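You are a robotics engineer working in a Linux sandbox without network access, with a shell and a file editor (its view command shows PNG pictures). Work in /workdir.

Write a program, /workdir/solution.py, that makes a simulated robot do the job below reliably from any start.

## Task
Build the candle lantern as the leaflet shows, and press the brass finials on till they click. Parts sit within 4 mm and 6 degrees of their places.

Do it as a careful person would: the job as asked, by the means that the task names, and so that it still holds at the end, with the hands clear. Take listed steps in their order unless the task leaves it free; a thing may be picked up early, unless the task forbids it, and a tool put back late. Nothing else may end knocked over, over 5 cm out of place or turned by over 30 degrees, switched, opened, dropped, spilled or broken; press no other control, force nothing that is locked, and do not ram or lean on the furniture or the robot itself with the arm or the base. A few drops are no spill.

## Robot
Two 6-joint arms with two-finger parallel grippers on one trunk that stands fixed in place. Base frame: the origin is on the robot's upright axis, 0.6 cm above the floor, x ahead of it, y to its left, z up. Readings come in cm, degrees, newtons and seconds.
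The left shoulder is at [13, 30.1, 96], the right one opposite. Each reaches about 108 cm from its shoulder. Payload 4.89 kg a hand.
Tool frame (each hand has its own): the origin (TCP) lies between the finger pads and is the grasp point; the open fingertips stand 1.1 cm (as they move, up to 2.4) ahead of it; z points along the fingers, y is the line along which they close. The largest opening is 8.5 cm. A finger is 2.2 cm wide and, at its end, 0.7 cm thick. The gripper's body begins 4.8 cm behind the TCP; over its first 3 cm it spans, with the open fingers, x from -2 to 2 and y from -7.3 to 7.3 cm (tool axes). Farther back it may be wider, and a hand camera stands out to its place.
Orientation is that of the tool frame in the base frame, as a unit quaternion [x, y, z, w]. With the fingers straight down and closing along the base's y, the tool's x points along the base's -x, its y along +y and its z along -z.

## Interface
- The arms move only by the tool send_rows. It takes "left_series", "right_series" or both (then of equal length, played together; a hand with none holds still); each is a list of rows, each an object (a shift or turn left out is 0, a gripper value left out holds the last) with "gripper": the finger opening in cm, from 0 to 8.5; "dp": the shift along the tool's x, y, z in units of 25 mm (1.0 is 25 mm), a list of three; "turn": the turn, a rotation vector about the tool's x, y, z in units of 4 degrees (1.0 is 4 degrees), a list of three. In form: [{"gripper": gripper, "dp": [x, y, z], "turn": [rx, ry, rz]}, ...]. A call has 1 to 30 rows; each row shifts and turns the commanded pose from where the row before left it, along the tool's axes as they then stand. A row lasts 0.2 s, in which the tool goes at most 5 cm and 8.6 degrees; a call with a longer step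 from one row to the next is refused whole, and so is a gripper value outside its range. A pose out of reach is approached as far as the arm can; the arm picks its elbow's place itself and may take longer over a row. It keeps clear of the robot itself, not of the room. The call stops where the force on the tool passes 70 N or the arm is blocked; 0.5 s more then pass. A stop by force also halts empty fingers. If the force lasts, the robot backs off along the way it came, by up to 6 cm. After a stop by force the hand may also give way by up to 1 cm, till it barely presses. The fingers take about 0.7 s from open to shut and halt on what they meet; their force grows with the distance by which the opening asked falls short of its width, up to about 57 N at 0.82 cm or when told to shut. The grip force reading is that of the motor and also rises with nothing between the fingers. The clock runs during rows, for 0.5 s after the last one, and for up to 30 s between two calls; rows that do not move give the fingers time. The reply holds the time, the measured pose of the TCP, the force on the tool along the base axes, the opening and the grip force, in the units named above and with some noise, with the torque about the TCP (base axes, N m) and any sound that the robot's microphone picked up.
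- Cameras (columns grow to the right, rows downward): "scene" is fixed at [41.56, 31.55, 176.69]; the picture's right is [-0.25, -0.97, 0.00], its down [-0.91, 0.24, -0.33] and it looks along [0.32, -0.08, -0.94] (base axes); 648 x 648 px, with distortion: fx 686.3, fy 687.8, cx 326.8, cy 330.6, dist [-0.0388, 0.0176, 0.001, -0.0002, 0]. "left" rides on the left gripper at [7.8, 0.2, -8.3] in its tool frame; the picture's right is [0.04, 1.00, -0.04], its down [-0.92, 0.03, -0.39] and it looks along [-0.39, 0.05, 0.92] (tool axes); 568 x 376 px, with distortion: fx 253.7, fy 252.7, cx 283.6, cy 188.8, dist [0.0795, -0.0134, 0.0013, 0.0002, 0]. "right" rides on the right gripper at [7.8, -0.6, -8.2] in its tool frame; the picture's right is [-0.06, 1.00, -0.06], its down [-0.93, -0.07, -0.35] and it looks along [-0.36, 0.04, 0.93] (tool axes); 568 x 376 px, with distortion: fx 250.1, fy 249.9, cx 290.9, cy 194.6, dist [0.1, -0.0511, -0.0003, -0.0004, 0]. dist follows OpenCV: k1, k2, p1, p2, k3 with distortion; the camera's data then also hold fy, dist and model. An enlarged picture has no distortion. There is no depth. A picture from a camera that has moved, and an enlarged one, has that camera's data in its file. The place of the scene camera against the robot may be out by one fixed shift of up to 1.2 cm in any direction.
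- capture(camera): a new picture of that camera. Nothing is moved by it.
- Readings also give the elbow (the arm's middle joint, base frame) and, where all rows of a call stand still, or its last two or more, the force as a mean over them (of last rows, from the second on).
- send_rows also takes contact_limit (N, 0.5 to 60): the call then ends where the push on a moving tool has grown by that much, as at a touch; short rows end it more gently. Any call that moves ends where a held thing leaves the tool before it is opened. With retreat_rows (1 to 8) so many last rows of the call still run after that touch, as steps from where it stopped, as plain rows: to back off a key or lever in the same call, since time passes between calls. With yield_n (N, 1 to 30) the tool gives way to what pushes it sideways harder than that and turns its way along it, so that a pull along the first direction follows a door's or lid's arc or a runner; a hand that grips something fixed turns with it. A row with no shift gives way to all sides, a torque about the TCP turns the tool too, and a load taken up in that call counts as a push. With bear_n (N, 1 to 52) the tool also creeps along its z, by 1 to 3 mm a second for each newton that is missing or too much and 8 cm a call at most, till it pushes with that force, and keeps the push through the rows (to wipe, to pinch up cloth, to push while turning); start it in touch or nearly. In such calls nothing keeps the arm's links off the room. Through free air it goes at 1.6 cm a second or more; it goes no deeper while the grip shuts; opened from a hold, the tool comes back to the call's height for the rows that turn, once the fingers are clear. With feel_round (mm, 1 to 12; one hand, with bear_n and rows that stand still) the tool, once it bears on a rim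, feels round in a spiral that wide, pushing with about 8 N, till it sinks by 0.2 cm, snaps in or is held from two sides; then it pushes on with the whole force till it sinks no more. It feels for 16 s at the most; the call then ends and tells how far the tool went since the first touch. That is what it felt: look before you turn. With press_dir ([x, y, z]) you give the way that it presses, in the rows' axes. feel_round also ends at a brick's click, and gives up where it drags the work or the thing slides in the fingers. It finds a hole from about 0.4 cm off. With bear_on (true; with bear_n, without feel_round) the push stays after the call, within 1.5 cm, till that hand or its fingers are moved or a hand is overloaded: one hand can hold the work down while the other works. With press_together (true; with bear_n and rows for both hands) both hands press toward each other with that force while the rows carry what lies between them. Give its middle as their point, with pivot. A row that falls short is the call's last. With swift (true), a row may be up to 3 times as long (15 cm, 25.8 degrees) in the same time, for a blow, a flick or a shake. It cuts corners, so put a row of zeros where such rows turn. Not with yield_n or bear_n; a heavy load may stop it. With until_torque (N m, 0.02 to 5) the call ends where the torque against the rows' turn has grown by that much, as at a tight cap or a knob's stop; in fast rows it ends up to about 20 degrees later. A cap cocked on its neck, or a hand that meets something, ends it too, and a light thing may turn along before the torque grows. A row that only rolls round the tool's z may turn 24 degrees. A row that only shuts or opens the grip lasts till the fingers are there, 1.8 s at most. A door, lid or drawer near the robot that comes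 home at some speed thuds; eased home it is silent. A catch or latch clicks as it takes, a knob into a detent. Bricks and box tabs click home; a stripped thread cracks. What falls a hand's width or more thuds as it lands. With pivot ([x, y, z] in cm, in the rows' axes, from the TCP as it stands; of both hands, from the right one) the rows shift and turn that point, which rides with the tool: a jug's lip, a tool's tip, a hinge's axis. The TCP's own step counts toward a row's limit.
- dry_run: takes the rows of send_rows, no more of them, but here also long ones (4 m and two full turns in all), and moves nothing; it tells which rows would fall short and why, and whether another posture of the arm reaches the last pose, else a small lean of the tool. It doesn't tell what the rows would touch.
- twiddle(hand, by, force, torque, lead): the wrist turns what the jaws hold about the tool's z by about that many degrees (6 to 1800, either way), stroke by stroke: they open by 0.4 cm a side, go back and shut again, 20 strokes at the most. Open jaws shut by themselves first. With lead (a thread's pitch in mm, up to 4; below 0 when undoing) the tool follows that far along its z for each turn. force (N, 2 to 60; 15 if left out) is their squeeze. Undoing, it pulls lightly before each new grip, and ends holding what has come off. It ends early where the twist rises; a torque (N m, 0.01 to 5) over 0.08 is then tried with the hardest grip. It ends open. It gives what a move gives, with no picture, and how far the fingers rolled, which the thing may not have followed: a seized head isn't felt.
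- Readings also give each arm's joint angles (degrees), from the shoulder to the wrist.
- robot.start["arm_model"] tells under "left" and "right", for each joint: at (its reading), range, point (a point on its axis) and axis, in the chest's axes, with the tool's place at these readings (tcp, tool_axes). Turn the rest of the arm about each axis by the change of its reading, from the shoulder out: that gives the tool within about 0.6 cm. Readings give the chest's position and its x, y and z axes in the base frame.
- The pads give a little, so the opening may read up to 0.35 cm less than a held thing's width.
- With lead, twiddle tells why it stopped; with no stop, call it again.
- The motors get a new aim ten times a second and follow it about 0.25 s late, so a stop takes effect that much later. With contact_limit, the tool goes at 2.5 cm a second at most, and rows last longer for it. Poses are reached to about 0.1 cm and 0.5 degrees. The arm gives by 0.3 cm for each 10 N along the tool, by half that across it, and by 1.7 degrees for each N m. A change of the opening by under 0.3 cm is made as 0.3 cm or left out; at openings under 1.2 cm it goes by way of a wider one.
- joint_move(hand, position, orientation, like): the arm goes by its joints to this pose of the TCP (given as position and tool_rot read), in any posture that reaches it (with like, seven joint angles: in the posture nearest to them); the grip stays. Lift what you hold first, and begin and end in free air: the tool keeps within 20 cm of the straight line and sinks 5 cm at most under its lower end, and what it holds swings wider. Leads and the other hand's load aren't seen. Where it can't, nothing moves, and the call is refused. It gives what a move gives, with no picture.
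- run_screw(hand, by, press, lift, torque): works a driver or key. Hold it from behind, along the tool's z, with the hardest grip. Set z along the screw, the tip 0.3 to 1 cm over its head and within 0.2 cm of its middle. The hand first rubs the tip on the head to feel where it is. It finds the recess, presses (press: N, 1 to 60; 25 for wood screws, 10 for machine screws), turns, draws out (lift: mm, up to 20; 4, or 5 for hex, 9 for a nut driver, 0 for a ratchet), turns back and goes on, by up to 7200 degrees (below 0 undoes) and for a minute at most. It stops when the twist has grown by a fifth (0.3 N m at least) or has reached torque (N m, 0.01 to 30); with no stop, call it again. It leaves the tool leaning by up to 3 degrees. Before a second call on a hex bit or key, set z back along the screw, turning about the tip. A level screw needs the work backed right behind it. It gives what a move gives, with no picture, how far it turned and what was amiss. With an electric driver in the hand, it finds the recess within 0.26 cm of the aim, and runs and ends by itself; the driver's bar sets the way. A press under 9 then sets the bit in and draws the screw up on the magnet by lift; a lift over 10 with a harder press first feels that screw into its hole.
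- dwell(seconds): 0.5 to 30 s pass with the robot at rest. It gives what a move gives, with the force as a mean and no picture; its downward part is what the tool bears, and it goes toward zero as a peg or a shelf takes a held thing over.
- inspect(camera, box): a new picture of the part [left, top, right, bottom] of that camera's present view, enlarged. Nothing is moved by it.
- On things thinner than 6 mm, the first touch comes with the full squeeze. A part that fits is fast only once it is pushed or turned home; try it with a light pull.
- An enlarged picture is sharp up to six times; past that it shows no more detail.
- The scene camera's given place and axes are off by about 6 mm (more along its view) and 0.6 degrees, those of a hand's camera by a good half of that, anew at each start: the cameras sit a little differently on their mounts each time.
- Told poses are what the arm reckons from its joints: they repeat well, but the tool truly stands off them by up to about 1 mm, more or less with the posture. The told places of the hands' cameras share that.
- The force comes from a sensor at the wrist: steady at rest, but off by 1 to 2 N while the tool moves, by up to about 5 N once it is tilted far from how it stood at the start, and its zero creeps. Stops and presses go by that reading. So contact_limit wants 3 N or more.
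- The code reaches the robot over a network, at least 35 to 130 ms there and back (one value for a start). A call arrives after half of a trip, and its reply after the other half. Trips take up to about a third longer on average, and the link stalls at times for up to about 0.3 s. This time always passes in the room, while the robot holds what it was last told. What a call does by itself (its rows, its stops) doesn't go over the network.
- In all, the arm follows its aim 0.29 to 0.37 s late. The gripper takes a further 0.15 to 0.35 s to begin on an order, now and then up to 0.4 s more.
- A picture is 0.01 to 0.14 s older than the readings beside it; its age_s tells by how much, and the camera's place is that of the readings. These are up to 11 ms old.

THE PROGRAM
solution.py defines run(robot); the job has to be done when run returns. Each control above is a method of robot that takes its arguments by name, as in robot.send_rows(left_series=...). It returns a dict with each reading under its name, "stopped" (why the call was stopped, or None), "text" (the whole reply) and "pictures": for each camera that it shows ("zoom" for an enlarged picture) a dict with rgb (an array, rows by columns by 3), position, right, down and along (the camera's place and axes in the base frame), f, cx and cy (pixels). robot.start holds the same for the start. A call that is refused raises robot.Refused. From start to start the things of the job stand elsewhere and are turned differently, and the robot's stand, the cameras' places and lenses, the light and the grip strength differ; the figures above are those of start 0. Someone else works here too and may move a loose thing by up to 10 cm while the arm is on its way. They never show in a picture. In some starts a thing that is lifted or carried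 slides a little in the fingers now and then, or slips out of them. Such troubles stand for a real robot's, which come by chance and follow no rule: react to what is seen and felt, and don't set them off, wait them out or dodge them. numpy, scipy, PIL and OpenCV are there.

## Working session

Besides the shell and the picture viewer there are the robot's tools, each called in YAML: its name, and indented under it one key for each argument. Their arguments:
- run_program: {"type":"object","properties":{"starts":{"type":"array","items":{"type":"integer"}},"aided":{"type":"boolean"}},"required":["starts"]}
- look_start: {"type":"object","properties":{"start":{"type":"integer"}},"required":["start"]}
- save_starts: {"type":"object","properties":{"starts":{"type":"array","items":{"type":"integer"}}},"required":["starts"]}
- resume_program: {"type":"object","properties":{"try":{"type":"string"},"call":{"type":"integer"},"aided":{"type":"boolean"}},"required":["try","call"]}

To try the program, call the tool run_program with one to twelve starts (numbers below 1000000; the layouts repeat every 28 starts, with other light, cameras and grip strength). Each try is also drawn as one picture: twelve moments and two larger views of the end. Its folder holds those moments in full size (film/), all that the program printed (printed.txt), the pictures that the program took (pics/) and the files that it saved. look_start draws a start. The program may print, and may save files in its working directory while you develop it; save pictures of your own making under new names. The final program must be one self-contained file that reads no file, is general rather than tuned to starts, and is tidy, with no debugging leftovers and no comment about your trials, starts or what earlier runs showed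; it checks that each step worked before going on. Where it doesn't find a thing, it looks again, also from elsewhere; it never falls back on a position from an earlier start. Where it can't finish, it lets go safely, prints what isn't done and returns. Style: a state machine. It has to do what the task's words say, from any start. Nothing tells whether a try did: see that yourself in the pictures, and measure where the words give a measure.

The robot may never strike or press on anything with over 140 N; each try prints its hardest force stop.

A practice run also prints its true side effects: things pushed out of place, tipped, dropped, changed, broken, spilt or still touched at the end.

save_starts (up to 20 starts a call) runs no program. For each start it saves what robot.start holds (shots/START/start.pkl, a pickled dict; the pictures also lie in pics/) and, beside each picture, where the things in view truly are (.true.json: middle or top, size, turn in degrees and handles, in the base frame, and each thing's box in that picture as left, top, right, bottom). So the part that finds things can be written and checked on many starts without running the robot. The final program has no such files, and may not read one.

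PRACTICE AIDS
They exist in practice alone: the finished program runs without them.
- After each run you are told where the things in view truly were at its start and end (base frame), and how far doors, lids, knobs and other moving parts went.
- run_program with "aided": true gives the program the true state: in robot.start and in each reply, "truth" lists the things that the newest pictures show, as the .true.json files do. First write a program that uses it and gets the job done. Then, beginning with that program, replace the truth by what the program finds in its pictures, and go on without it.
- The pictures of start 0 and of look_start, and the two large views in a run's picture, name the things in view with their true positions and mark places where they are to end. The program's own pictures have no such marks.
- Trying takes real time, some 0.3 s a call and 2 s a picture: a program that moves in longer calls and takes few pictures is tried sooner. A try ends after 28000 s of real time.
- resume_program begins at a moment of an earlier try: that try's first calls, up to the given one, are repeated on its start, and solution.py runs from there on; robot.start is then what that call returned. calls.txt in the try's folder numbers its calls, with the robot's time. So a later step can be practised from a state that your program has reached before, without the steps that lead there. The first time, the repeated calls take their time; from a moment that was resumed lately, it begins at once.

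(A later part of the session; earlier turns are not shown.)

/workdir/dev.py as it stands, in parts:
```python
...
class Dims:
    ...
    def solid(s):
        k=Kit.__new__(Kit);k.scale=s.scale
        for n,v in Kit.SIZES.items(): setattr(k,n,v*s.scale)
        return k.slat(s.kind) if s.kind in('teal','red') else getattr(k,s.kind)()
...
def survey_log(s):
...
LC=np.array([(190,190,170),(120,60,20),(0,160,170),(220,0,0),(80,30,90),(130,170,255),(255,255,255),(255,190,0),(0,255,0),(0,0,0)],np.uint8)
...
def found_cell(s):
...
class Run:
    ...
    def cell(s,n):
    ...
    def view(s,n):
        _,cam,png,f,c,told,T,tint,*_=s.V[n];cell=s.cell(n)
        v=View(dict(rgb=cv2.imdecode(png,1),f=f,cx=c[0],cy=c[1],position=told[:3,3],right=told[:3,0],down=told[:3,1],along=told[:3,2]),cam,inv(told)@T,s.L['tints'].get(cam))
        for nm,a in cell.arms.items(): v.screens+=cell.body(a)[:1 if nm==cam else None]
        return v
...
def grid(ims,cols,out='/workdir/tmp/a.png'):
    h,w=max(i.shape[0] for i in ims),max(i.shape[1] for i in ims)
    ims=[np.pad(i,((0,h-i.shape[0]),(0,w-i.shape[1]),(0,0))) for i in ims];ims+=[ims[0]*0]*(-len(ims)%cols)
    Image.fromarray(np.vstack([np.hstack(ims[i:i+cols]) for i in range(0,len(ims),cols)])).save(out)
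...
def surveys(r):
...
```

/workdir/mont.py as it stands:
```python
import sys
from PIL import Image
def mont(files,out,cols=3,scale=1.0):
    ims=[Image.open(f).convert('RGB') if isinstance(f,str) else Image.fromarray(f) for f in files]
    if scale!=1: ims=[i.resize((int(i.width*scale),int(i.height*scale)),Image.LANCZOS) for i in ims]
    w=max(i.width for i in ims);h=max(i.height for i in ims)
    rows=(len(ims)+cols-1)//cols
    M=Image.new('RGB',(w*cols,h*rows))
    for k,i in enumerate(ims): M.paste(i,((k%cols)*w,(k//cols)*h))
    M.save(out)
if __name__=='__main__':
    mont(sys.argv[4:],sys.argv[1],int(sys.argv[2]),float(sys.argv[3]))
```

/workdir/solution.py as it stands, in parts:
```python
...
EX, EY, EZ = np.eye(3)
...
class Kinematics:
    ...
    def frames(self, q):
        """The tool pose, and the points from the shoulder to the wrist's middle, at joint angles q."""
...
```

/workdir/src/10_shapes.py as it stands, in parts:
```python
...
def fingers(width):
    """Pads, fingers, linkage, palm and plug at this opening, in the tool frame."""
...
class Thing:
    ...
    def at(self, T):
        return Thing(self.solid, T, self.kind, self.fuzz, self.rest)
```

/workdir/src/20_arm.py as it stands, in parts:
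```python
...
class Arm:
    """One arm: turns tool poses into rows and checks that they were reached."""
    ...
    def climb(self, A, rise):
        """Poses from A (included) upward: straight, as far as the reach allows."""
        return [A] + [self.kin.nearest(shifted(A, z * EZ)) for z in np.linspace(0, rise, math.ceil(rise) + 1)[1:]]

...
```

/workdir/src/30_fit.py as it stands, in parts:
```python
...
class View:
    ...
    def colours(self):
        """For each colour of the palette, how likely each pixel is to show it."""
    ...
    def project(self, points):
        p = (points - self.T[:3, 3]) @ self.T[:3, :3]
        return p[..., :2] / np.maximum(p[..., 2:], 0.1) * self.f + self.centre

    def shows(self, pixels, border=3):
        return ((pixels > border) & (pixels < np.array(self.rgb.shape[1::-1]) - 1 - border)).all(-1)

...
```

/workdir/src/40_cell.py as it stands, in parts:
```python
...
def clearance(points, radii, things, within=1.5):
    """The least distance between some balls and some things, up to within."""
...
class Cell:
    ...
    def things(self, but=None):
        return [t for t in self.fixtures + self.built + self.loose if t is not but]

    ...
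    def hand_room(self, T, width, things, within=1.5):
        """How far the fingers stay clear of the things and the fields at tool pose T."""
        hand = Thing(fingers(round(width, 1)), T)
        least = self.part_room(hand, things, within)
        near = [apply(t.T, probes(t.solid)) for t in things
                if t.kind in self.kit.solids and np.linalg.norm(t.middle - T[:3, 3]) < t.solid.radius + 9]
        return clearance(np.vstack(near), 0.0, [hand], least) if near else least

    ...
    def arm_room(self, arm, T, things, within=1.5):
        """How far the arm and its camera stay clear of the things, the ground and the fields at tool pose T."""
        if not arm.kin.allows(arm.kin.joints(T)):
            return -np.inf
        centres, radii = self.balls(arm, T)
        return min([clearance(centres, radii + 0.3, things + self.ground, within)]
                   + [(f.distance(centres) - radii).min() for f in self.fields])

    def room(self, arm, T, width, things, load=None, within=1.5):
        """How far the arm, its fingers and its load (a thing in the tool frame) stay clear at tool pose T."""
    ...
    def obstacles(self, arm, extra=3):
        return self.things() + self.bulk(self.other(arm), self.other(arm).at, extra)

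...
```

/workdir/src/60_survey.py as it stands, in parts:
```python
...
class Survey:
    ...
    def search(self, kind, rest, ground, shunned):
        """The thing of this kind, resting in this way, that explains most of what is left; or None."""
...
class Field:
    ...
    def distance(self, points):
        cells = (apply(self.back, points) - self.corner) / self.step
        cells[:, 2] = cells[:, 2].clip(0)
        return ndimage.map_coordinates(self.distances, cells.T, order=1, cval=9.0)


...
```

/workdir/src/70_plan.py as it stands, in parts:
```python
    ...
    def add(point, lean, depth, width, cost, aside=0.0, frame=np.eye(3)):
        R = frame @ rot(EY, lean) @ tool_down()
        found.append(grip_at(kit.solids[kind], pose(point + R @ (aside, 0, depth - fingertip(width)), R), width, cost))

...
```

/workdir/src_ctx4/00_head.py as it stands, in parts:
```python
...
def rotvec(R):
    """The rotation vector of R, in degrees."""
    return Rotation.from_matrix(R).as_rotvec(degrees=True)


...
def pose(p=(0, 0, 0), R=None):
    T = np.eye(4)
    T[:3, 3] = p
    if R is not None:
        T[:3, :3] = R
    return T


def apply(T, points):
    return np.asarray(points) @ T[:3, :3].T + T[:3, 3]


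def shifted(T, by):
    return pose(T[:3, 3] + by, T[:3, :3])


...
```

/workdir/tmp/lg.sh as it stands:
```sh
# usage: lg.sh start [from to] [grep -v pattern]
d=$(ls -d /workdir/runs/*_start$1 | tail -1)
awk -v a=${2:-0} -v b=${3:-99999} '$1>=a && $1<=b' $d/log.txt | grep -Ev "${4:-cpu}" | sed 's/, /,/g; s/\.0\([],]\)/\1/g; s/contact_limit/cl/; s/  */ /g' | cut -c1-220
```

```bash
cd /workdir && bash tmp/lg.sh 6 296 402 | grep -v "left [0-9]* \[.*w 8.5\|right [0-9]* \[.*w 8.5" | cut -c1-200 | head -75
```

```text
296 555 > left 4 {'cl': 24.0} [90.06,27.15,93.04] w 0.0 F [-1.6,0.1,8.1] 
296 555 press [-0.3,0.07,6.65] [0.06,-0.01,0.2]
297 556 > left 4 {'cl': 24.0} [90.11,27.11,93.06] w 0.0 F [-2.1,0.1,13.1] 
297 556 press [-0.82,0.09,11.66] [0.11,-0.05,0.22]
298 558 > left 4 {'cl': 24.0} [90.12,27.1,93.05] w 0.0 F [-2.5,0.1,18.4] 
298 558 press [-1.17,0.04,16.94] [0.12,-0.06,0.21]
299 560 > left 4 {'cl': 24.0} [90.08,27.1,93.02] w 0.0 F [-1.8,-0.2,23.3] 
299 560 press [-0.51,-0.24,21.82] [0.08,-0.06,0.18]
300 561 > left 4 {'cl': 24.0} [90.06,27.13,92.91] w 0.0 F [-2.5,0.4,28.2] {'heard': 'snap'}
300 561 press [-1.23,0.3,26.73] [0.06,-0.03,0.07]
301 563 > left 5 [90.02,27.15,95.35] w 0.0 F [-1.3,-0.5,0] 
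301 563 move left finial finial [18,1.8] [70,1.8] [-14,58,58,125,74,-63] [24,68,46,127,159,-104] [1.88,0,1.63,-0,-110,-0]
303 570 > left 15 [92.29,43.59,81.51] w 3.8 F [-1.8,0.7,0.4] 
304 570 refit finial 0.25 [1,73] [0.19,0.1,-0.04,3.19,0.11,0]
304 570 colour 0.78
305 571 > left 2 [92.06,43.56,81.49] w 3.8 F [-2.1,0.4,-0.2] 
306 574 > left 7 {'cl': 6.0} [92.59,42.86,79.16] w 3.8 F [-2.2,0.6,0.1] 
307 575 > left 1 [92.5,42.61,79.3] w 1.96 F [-5.6,-3.7,1.9] 
308 577 > left 4 [92.58,42.92,80.87] w 1.96 F [-1.9,0.6,-1.1] 
309 582 > left 30 [89.06,16.12,98.97] w 1.96 F [-2.6,-0.6,1.8] 
309 582 SETBACK the left arm fell short by 5.9 cm and 2 degrees
310 584 > left 7 [89.06,16.14,98.96] w 1.96 F [-2.3,-0.5,1.8] 
310 584 SETBACK the left arm fell short by 5.9 cm and 2 degrees
311 587 > left 16 [69.83,48.46,109.26] w 1.0 F [-0.7,-1,1.8] {'stopped': 'stopped in row 14 (left hand): the held thing left the tool; the commanded pose is now the measur
311 587 SETBACK the part slipped out of the fingers
330 618 likeliest [0.42,-1.04] [0.3,-0.95] [0.42,-0.99] [0.37,-1.03]
330 618 stock 2 [('finial',[-9.6,28.1,1],(0.85,379,0.67))] []
330 618 move left finial finial [67.31,0.7] [20,1.8] [2,58,92,168,156,-110] [7,48,63,130,88,-7] [-1.05,0,2.99,0,160,0]
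331 630 > left 22 [72.66,45.97,91] w 2.68 F [-1.8,-1.4,3.5] 
331 630 SETBACK the left arm fell short by 11.7 cm and 10 degrees
332 633 > left 8 {'cl': 15.0} [72.67,45.96,98.21] w 2.68 F [-1.7,-0.9,2.3] 
333 636 > left 9 [85.58,52.59,101.45] w 8.48 F [-1.4,-0.6,1.4] 
335 638 > left 5 [82.48,42.61,100.48] w 8.48 F [-1.2,-0.3,0.9] 
337 640 > left 6 [82.1,27.32,100.33] w 8.48 F [-1.2,0.2,1] 
339 642 > left 6 [85.08,12.14,100.32] w 8.48 F [-1.4,0.2,1.6] 
341 646 > left 16 [58.26,47.45,107.36] w 8.48 F [-2.6,0.9,-0.4] 
347 656 stock 3 [] []
347 656 move left finial finial [8.9,1.1] [10,1.8] [-14,41,89,132,99,76] [7,53,49,112,89,-7] [-0.76,0,3.15,0,170,0]
348 671 > left 25 [74.96,48.52,81.71] w 3.08 F [-1.1,-0.2,1.5] 
349 671 refit finial 0.25 [0.73,73] [0.01,0.2,-0.01,0.99,0.76,-0]
349 671 refit finial 0.5 [0.75,72] [-0.17,-0.25,0,0.37,0.95,-0]
349 671 refit finial 1.2 [0.71,73] [0.03,0.21,-0.01,0.72,-0.15,-0]
349 671 colour 0.68
350 672 > left 2 [75,48.62,81.7] w 3.08 F [-1.3,-0.3,1.9] 
351 674 > left 7 {'cl': 6.0} [75,48.99,79.25] w 3.08 F [-1.5,-0.2,1.9] 
352 676 > left 1 [75,48.99,79.28] w 2.28 F [-1.6,-0.2,2] 
353 678 > left 1 [75,48.99,79.28] w 3.0 F [-1.5,-0.1,1.9] 
354 679 > left 4 [75,48.63,81.71] w 3.0 F [-1.1,0.3,1] 
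354 679 SETBACK the fingers did not close on the finial
355 686 > left 17 {'cl': 15.0} [74.98,48.62,98.26] w 3.0 F [-1.3,0.1,0.7] 
356 690 > left 11 [71.91,71.95,108.81] w 8.48 F [-2.2,0.6,-1] 
358 692 > left 8 [65.24,50.45,109.3] w 8.48 F [-1.8,0.9,-1.1] 
360 694 > left 6 [66.58,34.77,109.25] w 8.48 F [-1.1,0.6,-0.3] 
362 699 > left 21 [65.88,11.3,110.1] w 8.48 F [-1.2,0.1,1] 
364 704 > left 20 [58.05,47.32,107.58] w 8.48 F [-2.2,1.1,-0.5] 
370 713 stock 3 [] []
370 713 move left finial finial [8.67,0.7] [10,1.8] [-14,41,88,130,99,117] [8,54,47,111,92,9] [-0.31,0,3.18,0,170,0]
371 728 > left 29 [74.87,49.02,81.79] w 2.6 F [-0.9,-0,1.5] 
372 728 refit finial 0.25 [0.67,73] [-0.02,0.1,0,-1.78,1.34,0]
372 728 refit finial 0.5 [0.68,73] [-0.08,0.15,-0,-1.37,1.95,0]
372 728 refit finial 1.2 [0.68,75] [-0.09,0.14,0,-1.32,2.31,0]
372 728 colour 0.58
372 728 SETBACK the finial is not where it was
373 736 > left 17 {'cl': 15.0} [74.87,48.91,98.34] w 2.6 F [-1.5,-0.1,0.7] 
390 759 stock 3 [] []
390 759 move left finial finial [11.27,0.7] [10,1.8] [-13,43,84,124,101,122] [5,54,46,108,84,-38] [-0.31,0,3.18,0,170,0]
391 775 > left 30 [75.31,48.96,81.97] w 2.68 F [-0.6,0.2,1.7] 
392 775 refit finial 0.25 [0.64,73] [-0.03,0.11,-0,-0.48,0.57,-0]
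392 775 refit finial 0.5 [0.71,75] [0.24,0.37,-0.03,-0.6,-0.41,0]
392 775 refit finial 1.2 [0.64,73] [-0.17,0.17,0,-1.62,0.84,0]
392 775 colour 0.54
392 775 move left finial finial [2.95,1.8] [0,1.1] [-17,40,90,133,91,-15] [7,63,26,89,90,69] [0,0,3.26,0,180,0]
393 783 > left 28 [74.9,49.87,82.05] w 3.8 F [-1.2,0.3,1.2] 
394 783 refit finial 0.25 [0.67,70] [0.12,-0.06,-0,-0.04,1.07,-0]
394 783 refit finial 0.5 [0.73,75] [0.25,-0.25,-0.01,-1.13,0.54,-0]
```

```bash
cd /workdir && bash tmp/lg.sh 1 158 164 | cut -c1-250
```

```text
158 341 > left 1 [91.54,18.78,84.9] w 1.3 F [0.1,0.2,-0.3] 
159 342 > left 5 [91.56,19.92,88.5] w 1.3 F [0.2,1.1,-0.8] 
161 342 lantern 0.93 0.9 pads [0.96,107] [0.81,150] [-0.03,0.08,-0.33,-0.01] [-0.01,0.01,0.04,0.02]
161 342 refit teal 0.25 [0.46,8] [0.94,69] [-0.03,-0.04,0.02,-0.17,-0.24,0.22]
161 342 move right teal None [60.72,1.8] [30,1.8] [-6,68,46,98,31,80] [34,49,73,152,92,3] [5.61,1.85,0,-52.38,-90.73,90.73]
162 351 > left 21 [60.76,43.94,109.5] w 8.53 F [-0.8,1.9,-0.3] 
163 358 > right 28 [90.9,-17.4,88.72] w 6.23 F [0.4,-0.2,-2.1] {'stopped': 'stopped in row 26 (right hand): the arm was blocked (forearm on something outside); the commanded
163 358 SETBACK stopped in row 26 (right hand): the arm was blocked (forearm on something outside); the commanded pose is now the measured one
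164 362 > right 11 {'cl': 15.0} [90.94,-17.33,98.75] w 6.23 F [0.3,-0.7,-2.1] {'hardest press of base,trunk or arm so far': '68 N','stops so far': 1}
```

```bash
cd /workdir && ls runs/016_start6; sed -n '309,311p;331p' runs/016_start6/calls.txt | cut -c1-400; cat > tmp/a.py <<'E'
from dev import *
r=Run(1)
n=[k for k in r.V if 163<k<185]
print(n,[r.V[k][1] for k in n])
c=r.cell(161);f=c.fields[1]
h=f.filled.sum(2)*f.step
im=cv2.applyColorMap((h*8).clip(0,255).astype(np.uint8)[::-1,::-1],cv2.COLORMAP_JET)[...,::-1]
im=cv2.resize(im,None,fx=3.4,fy=3.4,interpolation=cv2.INTER_NEAREST)
sc=r.L['start']['pictures']['scene']['rgb']
grid([cv2.resize(sc[:480],None,fx=.85,fy=.85),im,r.view(n[3]).rgb,r.view(n[4]).rgb],2)
E
./py tmp/a.py
```

```text
calls.txt
film
film.png
log.pkl
log.txt
pics
printed.txt
solution.py
309 582.5 s send_rows
310 583.5 s send_rows
311 587.1 s send_rows
331 629.6 s send_rows
[167, 169, 171, 173, 176, 178, 179, 180, 182] ['left', 'left', 'left', 'left', 'right', 'scene', 'scene', 'scene', 'right']
```

View /workdir/tmp/a.png

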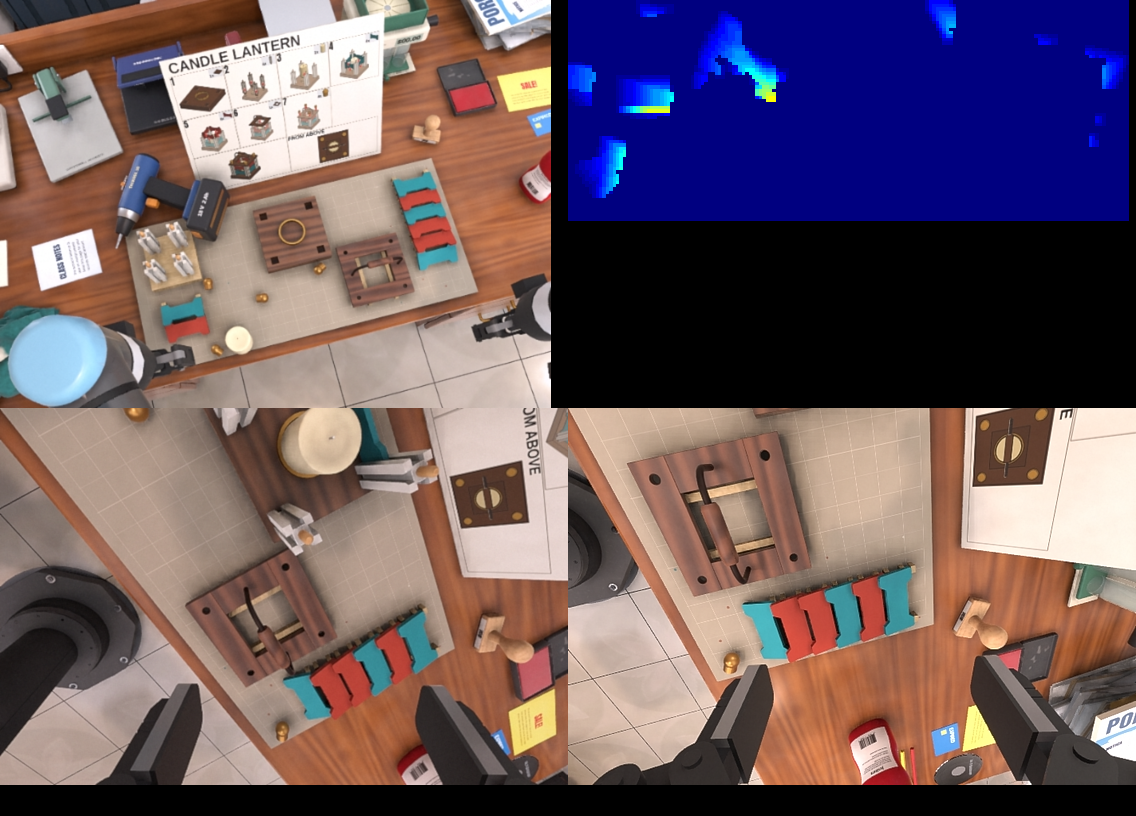

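```bash
cd /workdir && cat > tmp/a.py <<'E'
from dev import *
r=Run(1)
n,c,V=next(surveys(r))
ims=[]
for v in [V[4],V[5]]:
    g=np.array([(x,y,0) for x in range(-20,31,10) for y in range(-70,-29,10)]);im=v.rgb.copy()
    for p,q in zip(v.project(apply(c.mat,g)),g): cv2.putText(im,f'.{q[0]},{q[1]}',tuple(p.astype(int)),0,.35,(255,255,0),1)
    k=376/im.shape[0]
    ims+=[cv2.resize(x,None,fx=k,fy=k) for x in (im,np.vstack([LC,[(255,0,255)]]).astype(np.uint8)[np.argmax(list(v.colours.values()),0)])]
grid([np.hstack(ims[:2]),np.hstack(ims[2:])],1)
E
./py tmp/a.py
```

```text
(no output)
```

View /workdir/tmp/a.png

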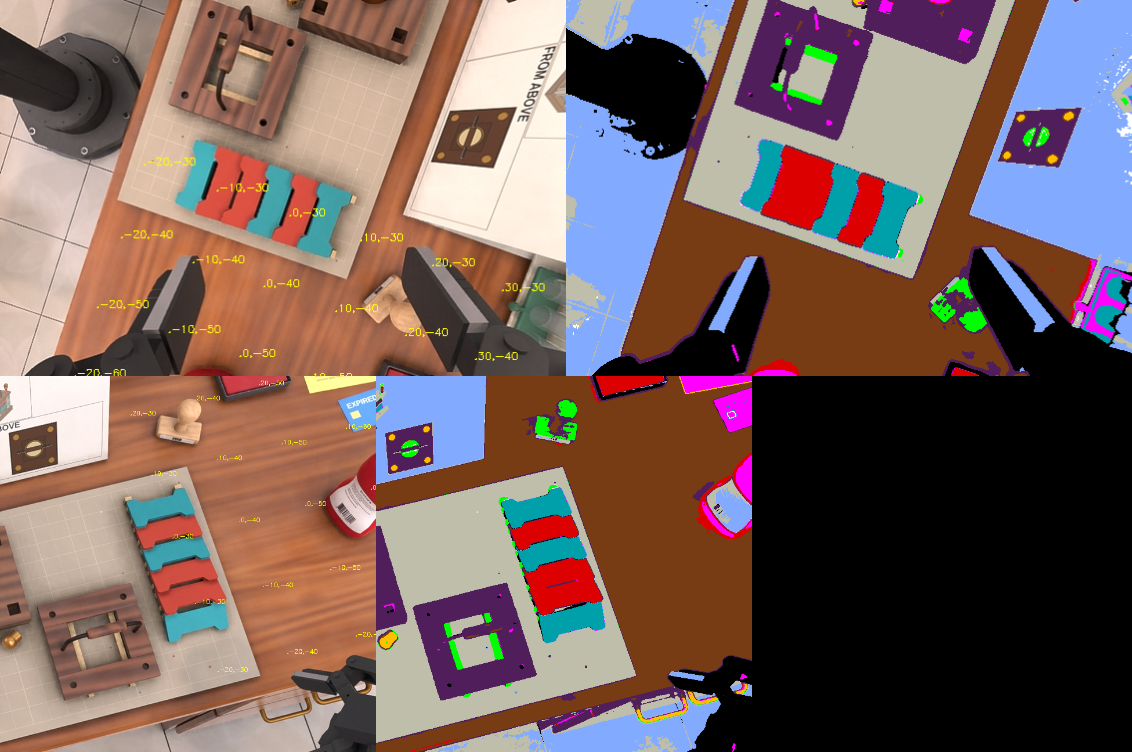

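```bash
cd /workdir && cat > tmp/a.py <<'E'
from dev import *
import re
cell,_=found_cell(6)
def seg(p,a,b):
    t=np.clip((p-a)@(b-a)/((b-a)@(b-a)),0,1);return np.linalg.norm(p-a-t*(b-a))
for d in sorted(glob.glob('runs/01[356]_*')):
    for l in open(d+'/log.txt'):
        if ' move ' in l:
            arm=cell.arms[l.split()[3]]
            for m in re.findall(r'\[([^\]]*)\]',l)[:-1]:
                q=np.array(eval(m))
                if len(q)==6 and abs(q[4]-90)>45:
                    T,J=arm.kin.frames(q);cam=apply(T@cell.mounts[arm.name],-1.5*EZ)
                    print(d[5:],l.split()[0],arm.name,q.astype(int),'cam-fore %.1f cam-knuckle %.1f body-fore %.1f'%(seg(cam,J[2],J[3]),seg(cam,J[3],J[4]),min(seg(apply(T,z*EZ),J[2],J[3]) for z in range(-25,0))))
E
./py tmp/a.py; grep -rn "dry_run" --include=*.py . | grep -v "^./runs" | head -3; grep -l "dry_run" runs/*/solution.py | head
```

```text
013_start0 275 left [-10  59  47  85  32  65] cam-fore 30.3 cam-knuckle 17.5 body-fore 16.2
013_start10 311 left [ -5  50  80 165  38 132] cam-fore 32.8 cam-knuckle 21.9 body-fore 16.2
013_start16 273 right [  7  71  32 123  32 112] cam-fore 32.9 cam-knuckle 21.3 body-fore 16.2
013_start16 309 left [  34   71   47  172  144 -150] cam-fore 18.2 cam-knuckle 18.2 body-fore 12.7
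013_start3 99 left [  6  67  58 128 150 -93] cam-fore 11.5 cam-knuckle 11.5 body-fore 12.0
013_start3 120 left [  6  67  58 128 151 -93] cam-fore 11.5 cam-knuckle 11.5 body-fore 11.9
013_start3 142 left [  6  67  58 127 151 -92] cam-fore 11.4 cam-knuckle 11.4 body-fore 11.9
013_start3 166 left [  6  67  58 128 151 -93] cam-fore 11.5 cam-knuckle 11.5 body-fore 11.9
013_start3 188 left [  6  70  48 105 151 -92] cam-fore 11.4 cam-knuckle 11.4 body-fore 11.9
013_start3 210 left [  6  70  48 105 151 -92] cam-fore 11.4 cam-knuckle 11.4 body-fore 11.9
015_start3 324 left [-4 64 51 90 40 59] cam-fore 29.8 cam-knuckle 17.1 body-fore 16.2
016_start1 143 left [-12  55 112 210  25 136] cam-fore 32.4 cam-knuckle 22.1 body-fore 15.3
016_start1 161 right [-6 68 46 98 31 80] cam-fore 31.5 cam-knuckle 18.9 body-fore 16.2
016_start1 253 left [-25  50 128 226  43 147] cam-fore 31.9 cam-knuckle 22.6 body-fore 14.4
016_start1 286 left [-12  55 112 210  25 136] cam-fore 32.4 cam-knuckle 22.1 body-fore 15.3
016_start1 335 left [-12  55 112 210  25 136] cam-fore 32.4 cam-knuckle 22.1 body-fore 15.3
016_start1 367 left [-24  49 127 225  44 148] cam-fore 31.9 cam-knuckle 22.6 body-fore 14.5
016_start1 502 left [-11  51  75 154  34 122] cam-fore 32.7 cam-knuckle 21.4 body-fore 16.2
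016_start1 530 left [  24   68   37  117  149 -103] cam-fore 12.8 cam-knuckle 12.8 body-fore 12.2
016_start1 558 left [  26   62   78  214  144 -166] cam-fore 19.1 cam-knuckle 19.4 body-fore 12.7
016_start13 257 left [  3  66  55 165  28 137] cam-fore 33.1 cam-knuckle 22.1 body-fore 16.2
016_start14 273 left [ -6  34 109 127 136 -68] cam-fore 9.3 cam-knuckle 9.3 body-fore 13.7
016_start14 316 left [ 20  56  57 119 150 -96] cam-fore 11.9 cam-knuckle 11.9 body-fore 12.0
016_start15 280 left [-33  44  82 101  22  63] cam-fore 30.3 cam-knuckle 17.3 body-fore 16.1
016_start15 303 left [-12  36 119 158 139 -95] cam-fore 12.3 cam-knuckle 12.3 body-fore 13.3
016_start15 326 left [  14   47  105  169  146 -109] cam-fore 13.7 cam-knuckle 13.7 body-fore 12.5
016_start2 253 left [  1  60  58 146  35 124] cam-fore 32.7 cam-knuckle 21.5 body-fore 16.2
016_start6 272 left [-31  51 126 222  43 143] cam-fore 32.1 cam-knuckle 22.4 body-fore 14.6
016_start6 301 left [  24   68   46  127  159 -104] cam-fore 13.0 cam-knuckle 13.0 body-fore 11.1
016_start6 330 left [   2   58   92  168  156 -110] cam-fore 13.6 cam-knuckle 13.6 body-fore 11.4
016_start8 258 left [-34  42  71  91  44  61] cam-fore 29.7 cam-knuckle 17.2 body-fore 16.3
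016_start8 289 left [  5  59  42  71 145 -54] cam-fore 7.0 cam-knuckle 7.0 body-fore 12.6
016_start8 319 left [   7   50  108  232  141 -168] cam-fore 17.7 cam-knuckle 19.8 body-fore 12.4
runs/005_start0/solution.py
```

```bash
cd /workdir && cat src/00_head.py src/05_dev.py src/10_shapes.py src/20_arm.py > solution.py && cat >> solution.py <<'E'

def run(robot):
    arm=Arm(robot,'left');out={}
    for side,q4,q6 in itertools.product((1,-1),range(40,261,20),range(-180,180,30)):
        if side<0 and (q4%40 or q6%60): continue
        q=np.array([-10,35,55,q4,90,q6],float)
        qs=list(np.linspace(arm.joints,q,9)[1:])+[q+np.eye(6)[4]*side*a for a in [15]+list(range(36,77,2))]
        rows,here=[],arm.aim
        for T in [arm.kin.frames(x)[0] for x in qs]:
            step=inv(here)@T;here=T
            rows.append({"dp": (step[:3, 3] / 2.5).round(6).tolist(),"turn": (rotvec(step[:3, :3]) / 4).round(6).tolist()})
        try: r=robot.dry_run(left_series=rows);r.pop('pictures',0);out[side,q4,q6]=dict(r)
        except Exception as e: out[side,q4,q6]=dict(text=str(e))
    pickle.dump(out,open('dry.pkl','wb'))
E
```

```text
(no output)
```

run_program:
  starts: [0]
  aided: true

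```text
start 0: the program ran to its end; ended at 21 s after 180 calls; force stops 0; side effects: none; picture: runs/017_start0/film.png
truly, at the start (base frame, cm): grooved post middle [89.4, 44.8, 83.0], turned 87.0 degrees; grooved post middle [89.1, 39.1, 83.0], turned 87.0 degrees; grooved post middle [83.2, 45.1, 83.0], turned 88.0 degrees; grooved post middle [82.9, 39.4, 83.0], turned 174.0 degrees; teal slat middle [72.0, 42.4, 78.6], turned -94.0 degrees; teal slat middle [82.5, -10.1, 78.6], turned 87.0 degrees; teal slat middle [72.8, -11.6, 78.6], turned 87.0 degrees; teal slat middle [88.9, -11.9, 78.6], turned -93.0 degrees; red slat middle [76.9, 42.6, 78.6], turned -93.0 degrees; red slat middle [79.2, -11.4, 78.6], turned 87.0 degrees; red slat middle [76.0, -11.2, 78.6], turned 87.0 degrees; red slat middle [85.7, -11.7, 78.6], turned -93.0 degrees; pillar candle middle [90.4, 30.5, 80.2], turned 78.0 degrees; lantern top middle [72.8, 3.4, 80.9], turned 58.0 degrees; brass finial middle [82.7, 32.3, 77.5], turned 129.0 degrees; brass finial middle [69.6, 21.5, 77.5], turned 83.0 degrees
truly, at the end (base frame, cm): grooved post middle [89.4, 44.8, 83.0], turned 87.0 degrees; grooved post middle [89.1, 39.1, 83.0], turned 87.0 degrees; grooved post middle [83.2, 45.1, 83.0], turned 88.0 degrees; grooved post middle [82.9, 39.4, 83.0], turned 174.0 degrees; teal slat middle [72.0, 42.4, 78.6], turned -94.0 degrees; teal slat middle [82.5, -10.1, 78.6], turned 87.0 degrees; teal slat middle [72.8, -11.6, 78.6], turned 87.0 degrees; teal slat middle [88.9, -11.9, 78.6], turned -93.0 degrees; red slat middle [76.9, 42.6, 78.6], turned -93.0 degrees; red slat middle [79.2, -11.4, 78.6], turned 87.0 degrees; red slat middle [76.0, -11.2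, 78.6], turned 87.0 degrees; red slat middle [85.7, -11.7, 78.6], turned -93.0 degrees; pillar candle middle [90.4, 30.5, 80.2], turned 78.0 degrees; lantern top middle [72.8, 3.4, 80.9], turned 58.0 degrees; brass finial middle [82.7, 32.3, 77.5], turned 129.0 degrees; brass finial middle [69.6, 21.5, 77.5], turned 83.0 degrees
```

```bash
cd /workdir && cat src/*.py > solution.py; python3 - <<'E'
import pickle,glob
D=pickle.load(open(sorted(glob.glob('runs/*/dry.pkl'))[-1],'rb'))
for k in [(1,120,-90),(1,60,-60),(-1,120,0)]: print(k,{a:str(b)[:500] for a,b in D[k].items()})
E
```

```text
(1, 120, -90) {'stopped': 'None', 'text': "left hand would fall short: row 23, 24, 25, 26, 27, 28, 29, 30 (row 23: the arm would meet the robot's body; short by 0.3 cm and 1.0 degrees; no clear posture reaches the last pose from here; it does with the tool turned by [-13.0, -2.0, -8.0] degrees about the base axes)", 'left hand would fall short': "row 23, 24, 25, 26, 27, 28, 29, 30 (row 23: the arm would meet the robot's body; short by 0.3 cm and 1.0 degrees; no clear posture reaches the last pose from here; it does with the tool turned by [-13.0, -2.0, -8.0] degrees about the base axes)", 'truth': "[{'name': 'grooved post', 'centre': [89.4, 44.8, 83.0], 'size': [2.3, 2.3, 12.2], 'yaw': 87.0, 'tilt': 0, 'foot_top_z': [76.9, 89.1]}, {'name': 'grooved post', 'centre': [89.1, 39.1, 83.0], 'size': [2.3, 2.3, 12.2], 'yaw': 87.0, 'tilt': 0, 'foot_top_z': [76.9, 89.1]}, {'name': 'grooved post', 'centre': [83.2, 45.1, 83.0], 'size': [2.3, 2.3, 12.2], 'yaw': 88.0, 'tilt': 0, 'foot_top_z': [76.9, 89.1]}, {'name': 'grooved post', 'centre': [82.9, 39.4, 83.0], 'size': [2.3, 2.3, 12.2], 'yaw': 174.0, 't"}
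(1, 60, -60) {'stopped': 'None', 'text': 'every row is in reach', 'every row is in reach': '', 'truth': "[{'name': 'grooved post', 'centre': [89.4, 44.8, 83.0], 'size': [2.3, 2.3, 12.2], 'yaw': 87.0, 'tilt': 0, 'foot_top_z': [76.9, 89.1]}, {'name': 'grooved post', 'centre': [89.1, 39.1, 83.0], 'size': [2.3, 2.3, 12.2], 'yaw': 87.0, 'tilt': 0, 'foot_top_z': [76.9, 89.1]}, {'name': 'grooved post', 'centre': [83.2, 45.1, 83.0], 'size': [2.3, 2.3, 12.2], 'yaw': 88.0, 'tilt': 0, 'foot_top_z': [76.9, 89.1]}, {'name': 'grooved post', 'centre': [82.9, 39.4, 83.0], 'size': [2.3, 2.3, 12.2], 'yaw': 174.0, 't"}
(-1, 120, 0) {'stopped': 'None', 'text': 'every row is in reach', 'every row is in reach': '', 'truth': "[{'name': 'grooved post', 'centre': [89.4, 44.8, 83.0], 'size': [2.3, 2.3, 12.2], 'yaw': 87.0, 'tilt': 0, 'foot_top_z': [76.9, 89.1]}, {'name': 'grooved post', 'centre': [89.1, 39.1, 83.0], 'size': [2.3, 2.3, 12.2], 'yaw': 87.0, 'tilt': 0, 'foot_top_z': [76.9, 89.1]}, {'name': 'grooved post', 'centre': [83.2, 45.1, 83.0], 'size': [2.3, 2.3, 12.2], 'yaw': 88.0, 'tilt': 0, 'foot_top_z': [76.9, 89.1]}, {'name': 'grooved post', 'centre': [82.9, 39.4, 83.0], 'size': [2.3, 2.3, 12.2], 'yaw': 174.0, 't"}
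```

```bash
cd /workdir && python3 - <<'E'
import pickle,glob,re
D=pickle.load(open(sorted(glob.glob('runs/*/dry.pkl'))[-1],'rb'))
why=set()
for side in (1,-1):
  print('q4\\q6',*['%5d'%q for q in range(-180,180,30)])
  for q4 in range(40,261,20):
    row=[]
    for q6 in range(-180,180,30):
        d=D.get((side,q4,q6))
        if not d: row.append('     ');continue
        m=re.search(r'\(row (\d+): ([^;]*)',d['text'])
        if m: why.add(m[2])
        row.append('%4d%s'%(36+2*(int(m[1])-10) if int(m[1])>9 else -int(m[1]),'b' if 'body' in m[2] else '?') if m else '    .' if 'every' in d['text'] else '    E')
    if ''.join(row).strip(): print('%5d'%q4,*row)
print(why)
E
```

```text
q4\q6  -180  -150  -120   -90   -60   -30     0    30    60    90   120   150
   40   -8?   68b   62b   64b     .     .     .   68b   62b   64b     .     .
   60   -8?   64b   62b   68b     .     .     .   64b   62b   68b     .     .
   80   -8?   62b   60b   66b     .     .     .   62b   60b   66b     .     .
  100   -8?   62b   58b   64b     .     .     .   60b   58b   64b     .     .
  120   -8?   60b   58b   62b   76b     .     .   60b   58b   62b   76b     .
  140   -8?   62b   58b   62b   76b     .     .   62b   58b   62b   76b     .
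  160   -8?   68b   58b   62b   76b     .     .   66b   58b   62b   76b     .
  180   -8?     .   60b   62b     .     .     .     .   60b   64b     .     .
  200   -8?   70b   62b   64b     .     .     .   70b   62b   64b     .     .
  220   -8?   64b   64b   66b     .     .   74b   64b   64b   66b     .     .
  240   -8?   60b   60b   68b     .     .   62b   60b   60b   68b     .     .
  260   -8?   52b   56b   64b   70b   68b   52b   52b   56b   64b   70b   68b
q4\q6  -180  -150  -120   -90   -60   -30     0    30    60    90   120   150
   40   -8?           .           .           .           .           .      
   80   -8?           .           .           .           .           .      
  120   -8?           .           .           .           .           .      
  160   -8?           .           .           .           .           .      
  200   -8?           .           .           .           .           .      
  240   -8?           .           .           .           .           .      
{"the arm would meet the robot's body", 'joint 6 at its end (1 is at the shoulder)'}
```

```bash
cd /workdir && bash tmp/lg.sh 14 360 370 | cut -c1-170; bash tmp/lg.sh 14 370 400 | grep "move\|stock\|refit" | cut -c1-170; echo; bash tmp/lg.sh 2 354 360 | cut -c1-170;  bash tmp/lg.sh 2 360 385 | grep "move\|stock\|refit" | cut -c1-170; echo; bash tmp/lg.sh 1 180 187 | cut -c1-170; bash tmp/lg.sh 1 188 250 | grep "move\|stock\|refit\|colour\|SETB" | cut -c1-190
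```

```text
360 661 > left 3 [76.69,21.05,95.94] w 0.0 F [0.2,0.7,-0.1] 
361 662 > left 2 [76.7,21.06,95.95] w 0.0 F [0.4,0.8,-0] 
362 664 > left 9 {'cl': 6.0} [76.72,21.05,95] w 0.0 F [0,0.6,1.1] {'stopped': "stopped in row 6 (left hand): TOUCH; the commanded pose now lies on the row's line,as far a
362 664 press [-0.37,-0.19,1.12] [0.02,0.01,0.02]
363 666 > left 4 [76.65,21.1,97.43] w 0.0 F [0.8,0.9,-0.4] 
363 666 move left finial finial [47.58,0.7] [40,1.8] [-15,52,66,76,66,24] [-0,26,112,178,94,5] [-1.52,0,2.55,0,140,0]
364 671 > left 20 [71.8,36.08,82.42] w 2.69 F [1.8,2.6,-0.5] 
365 671 refit finial 0.25 [1,71] [-0.01,-0,0.04,-0.1,-0.8,-0]
365 671 colour 0.77
366 672 > left 2 [71.87,36.02,82.54] w 2.69 F [1,3.8,0.5] 
367 674 > left 7 {'cl': 6.0} [70.56,34.64,80.87] w 2.69 F [1.3,3.1,0] 
368 676 > left 1 [70.57,34.65,80.87] w 1.96 F [1.4,3.1,0.1] 
369 677 > left 4 [70.58,34.62,82.48] w 1.96 F [1.9,2.8,-1.4] 
369 677 SETBACK the left hand has no free way
369 677 SETBACK the left hand has no free way
370 695 > left 18 {'cl': 15.0} [70.55,34.63,100.31] w 1.96 F [1.1,2.8,-1] 
386 715 stock 0 [] []
386 715 move left None finial [39.96,1.8] [-13,25,110,162,60,-44] [-1.61,0.05,2.53,0.22,140.04,-0.47]
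389 722 refit finial 0.25 [0.94,70] [0.93,47] [-0.05,0.03,-0,0.45,-1.04,0]
395 728 refit finial 0.25 [1,69] [0.86,72] [-0.01,0.01,0.16,-0.38,0.13,0]

354 693 > right 5 [79.93,-2.71,96.84] w 0.0 F [-1.2,0.8,-0.7] 
354 693 move left finial finial [17.02,1.8] [80,1.8] [14,50,71,117,73,14] [16,57,93,230,93,1] [-1.88,0,1.38,0,100,0]
355 696 > right 10 [54.53,-16.91,108.3] w 8.52 F [-1.7,-0.3,-0.7] 
356 701 > left 16 [73.53,4.57,81.98] w 3.84 F [0.5,-1.2,1] 
357 701 refit finial 0.25 [0.99,124] [-0.16,0.05,0.05,1.77,-0.07,-0]
357 701 colour 0.77
358 702 > left 2 [73.69,4.44,82] w 3.84 F [0,-0.5,0.9] 
359 703 > left 7 {'cl': 6.0} [73.66,4.35,81.92] w 3.84 F [-0.4,-1.3,1.4] {'stopped': "stopped in row 3 (left hand): TOUCH; the commanded pose now lies on the row's line,a
360 704 > left 2 [73.71,4.38,82.01] w 3.84 F [-0.3,-2.1,2.5] 
360 704 SETBACK the fingers touched something on their way to the finial
376 734 stock 1 [] []
376 734 move right finial None [1.42,1.8] [0,1.8] [25,54,62,118,91,23] [23,44,81,126,90,-127] [-1.58,0,1.51,0,90,0]
378 749 refit finial 0.25 [0.99,122] [-0.07,0.06,0.06,1.33,0.63,-0]
385 763 refit finial 0.25 [1,115] [0.78,27] [-0.05,-0.03,0,0.59,0.25,0]

180 390 stock 12 [] []
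180 390 move right teal None [31.14,1.8] [60,1.8] [1,69,34,95,60,92] [35,57,85,201,94,2] [4.17,2.24,0,-29.58,-110.4,110.4]
181 412 > right 26 [90.66,-15.61,82.31] w 6.23 F [1.5,-0.8,-0.8] {'hardest press of base,trunk or arm so far': '68 N','stops so far': 1}
182 412 refit teal 0.25 [0.98,146] [-0.09,0.12,0.06,-0.72,-0.11,0.39]
182 412 colour 0.93
183 414 > right 2 [90.62,-15.5,82.24] w 6.19 F [1.1,-0.9,-0.5] {'hardest press of base,trunk or arm so far': '68 N','stops so far': 1}
184 415 > right 5 {'cl': 6.0} [90.48,-14.8,81.49] w 6.23 F [1.1,-0.7,-0.5] {'hardest press of base,trunk or arm so far': '68 N','stops so far': 1}
185 417 > right 1 [90.5,-14.79,81.55] w 3.53 F [1.6,-0.4,-0.5] {'hardest press of base,trunk or arm so far': '68 N','stops so far': 1}
186 418 > right 1 [90.53,-14.8,81.55] w 6.23 F [1.7,-0.4,-0.6] {'hardest press of base,trunk or arm so far': '68 N','stops so far': 1}
187 420 > right 3 [90.55,-15.54,82.2] w 6.23 F [1.6,-0.7,-1] {'hardest press of base,trunk or arm so far': '68 N','stops so far': 1}
187 420 SETBACK the fingers did not close on the teal slat
206 457 stock 12 [] []
206 457 move right teal None [16.85,1.8] [15,1.8] [5,70,28,93,74,96] [37,58,59,129,99,-144] [3.52,2.19,0,-15.7,-119.27,119.27]
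208 479 refit teal 0.25 [1,138] [-0.11,0.14,0.08,-2.79,-0.54,0.05]
208 479 colour 0.92
216 498 refit teal 0.25 [0.87,150] [0.97,152] [-0.06,-0.14,0.09,0.29,0.94,0.65]
220 504 move left teal None [30,1.8] [60,1.8] [12,40,108,177,96,10] [-24,46,126,217,46,146] [-0.74,2.39,0,-29.58,110.4,-110.4]
223 516 refit teal 0.25 [0.34,177] [-0.15,0.02,-0.03,0.19,0.63,-0.59]
223 516 refit teal 0.5 [0.41,177] [-0.68,0.02,-0.31,-0.07,-0.22,-0.2]
223 516 refit teal 1.2 [0.36,177] [-0.32,0.03,-0.3,-0.19,-0.45,-0.16]
223 516 colour -0.38
223 516 SETBACK the teal slat is not where it was
239 550 stock 11 [('teal',[-14.3,-4.2,0.4],(0.98,933,0.91))] [('teal',(0.32,988,-0.37)),('teal',(0.31,1128,0.49)),('teal',(0.31,1128,0.49)),('teal',(0.28,1078,0.45)),('teal',(0.19,1116,0.59)
239 550 move right teal None [45.9,1.1] [45,1.8] [40,60,75,172,118,30] [38,66,55,164,75,164] [-1.47,2.24,0,-41.77,100.84,-100.84]
242 579 refit teal 0.25 [0.93,176] [-0.09,-0.01,0.11,-1.43,0,0.06]
242 579 colour 0.82
249 594 refit teal 0.25 [0.96,124] [0.99,196] [-0.11,-0,-0,-0.43,-0.38,-0.98]
```

```bash
cd /workdir && cat > tmp/a.py <<'E'
from dev import *
r=Run(2);c=r.cell(357);arm=c.arms['left'];T=pose((73.66,4.35,81.92),arm.at[:3,:3])
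print('room',c.hand_room(T,3.8,c.built),c.arm_room(arm,T,c.built))
for t in c.built:
    P=apply(inv(T)@t.T,np.vstack([t.solid.vertices,t.solid.skin[:,:3],t.solid.edges[:,:3]]));d=fingers(3.8).distance(P,3)
    if d.min()<2: print(t.kind,d.min().round(2),P[d.argmin()], 'nearest axis',[P[m][np.hypot(*P[m][:,:2].T).argmin()].round(1) for z in range(-16,-4,2) if (m:=abs(P[:,2]-z)<1).any()])
print('force in tool',np.array([-.3,-1.6,1.6])@T[:3,:3])
r=Run(14);c=r.cell(365);arm=c.arms['left'];A=pose((70.58,34.62,82.48),arm.at[:3,:3]);p=c.loose.pop();print(len(c.loose))
load=p.at(inv(shifted(A,-1.7*EZ))@p.T)
B=shifted(arm.kin.frames(np.array([0,26,112,178,94,5.]))[0],3.2*EZ);th=c.obstacles(arm)
print([round(c.room(arm,P,1.96,th,load,3),2) for P in arm.climb(A,20)])
print([round(c.room(arm,P,1.96,th,load,3),2) for P in arm.climb(B,10)])
print([round(c.room(arm,P,1.96,c.things(),load,3),2) for P in arm.climb(A,20)])
E
./py tmp/a.py
```

```text
room 0.08600136136062453 0.7572498517317809
post 0.86 [-6.214  0.203 -7.724] nearest axis [array([-7. ,  0.5, -9.7]), array([-6.2,  0.2, -7.7]), array([-6.4,  0.5, -6.7])]
red 1.55 [-6.9   -1.073 -6.871] nearest axis [array([-6.9, -0.9, -7.3]), array([-6.9, -1.1, -6.9])]
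top 0.09 [-5.436 -0.717 -8.354] nearest axis [array([-10.5,  -4.5, -13.9]), array([-11.8,  -1.4, -12.6]), array([-5.9,  1.5, -9. ]), array([-5.4, -1.1, -8.2]), array([-5.2, -1.9, -7. ])]
force in tool [ 0.499 -1.955 -1.068]
0
[0.53, 0.31, 0.25, 0.18, 0.2, 0.2, 0.62, 1.01, 1.16, 1.16, 1.35, 1.75, 2.29, 2.5, 2.5, 2.5, 2.5, 2.5, 2.5, 2.5, 2.5]
[2.5, 2.5, 2.5, 2.5, 2.5, 2.5, 2.5, 2.5, 2.5, 2.5, 2.5]
[0.53, 0.31, 0.25, 0.18, 0.2, 0.2, 0.62, 1.01, 1.16, 1.16, 1.35, 1.75, 2.29, 2.5, 2.5, 2.5, 2.5, 2.5, 2.5, 2.5, 2.5]
```

```bash
cd /workdir && cat > tmp/a.py <<'E'
from dev import *
cell,V=survey_log(17);c,_=found_cell(17)
rack=c.fixtures[0]
fs=sorted([t for t in c.loose if t.kind=='finial'],key=lambda t:np.linalg.norm(t.middle-rack.middle))
for f in fs[:2]: print(apply(inv(rack.T),f.middle),rack.T[:3,:3].T@f.T[:3,2],apply(inv(c.mat),f.middle),clearance(apply(f.T,f.solid.vertices),0.,[rack]),c.fields[0].distance(apply(f.T,f.solid.vertices)).min())
print(c.ground[-1].solid.vertices.min(0),c.ground[-1].solid.vertices.max(0),c.kit.rack_long,c.kit.rack_wide)
f=fs[0];ims=[]
for v in sum(V.values(),[]):
    p=v.project(f.middle);k=v.f/np.linalg.norm(f.middle-v.T[:3,3])
    if v.shows(p,20) and k>6.5:
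        ims.append(cv2.resize(cv2.getRectSubPix(v.rgb,(int(k*14),)*2,tuple(map(float,p))),(300,300),interpolation=cv2.INTER_CUBIC))
grid(ims[:5],5)
E
./py tmp/a.py
```

```text
[ 3.664 -6.722  0.734] [0.817 0.575 0.033] [-3.071 32.44   0.98 ] 0.379856484381107 3.9555404537008223
[ 5.965 14.375  1.18 ] [-0.463 -0.886  0.036] [-5.32  11.332  0.988] 1.5 9.420991840851158
[-21.  -34.5  -2. ] [ 9.5 34.5  0. ] 5.483874644741094 5.160717746033137
```

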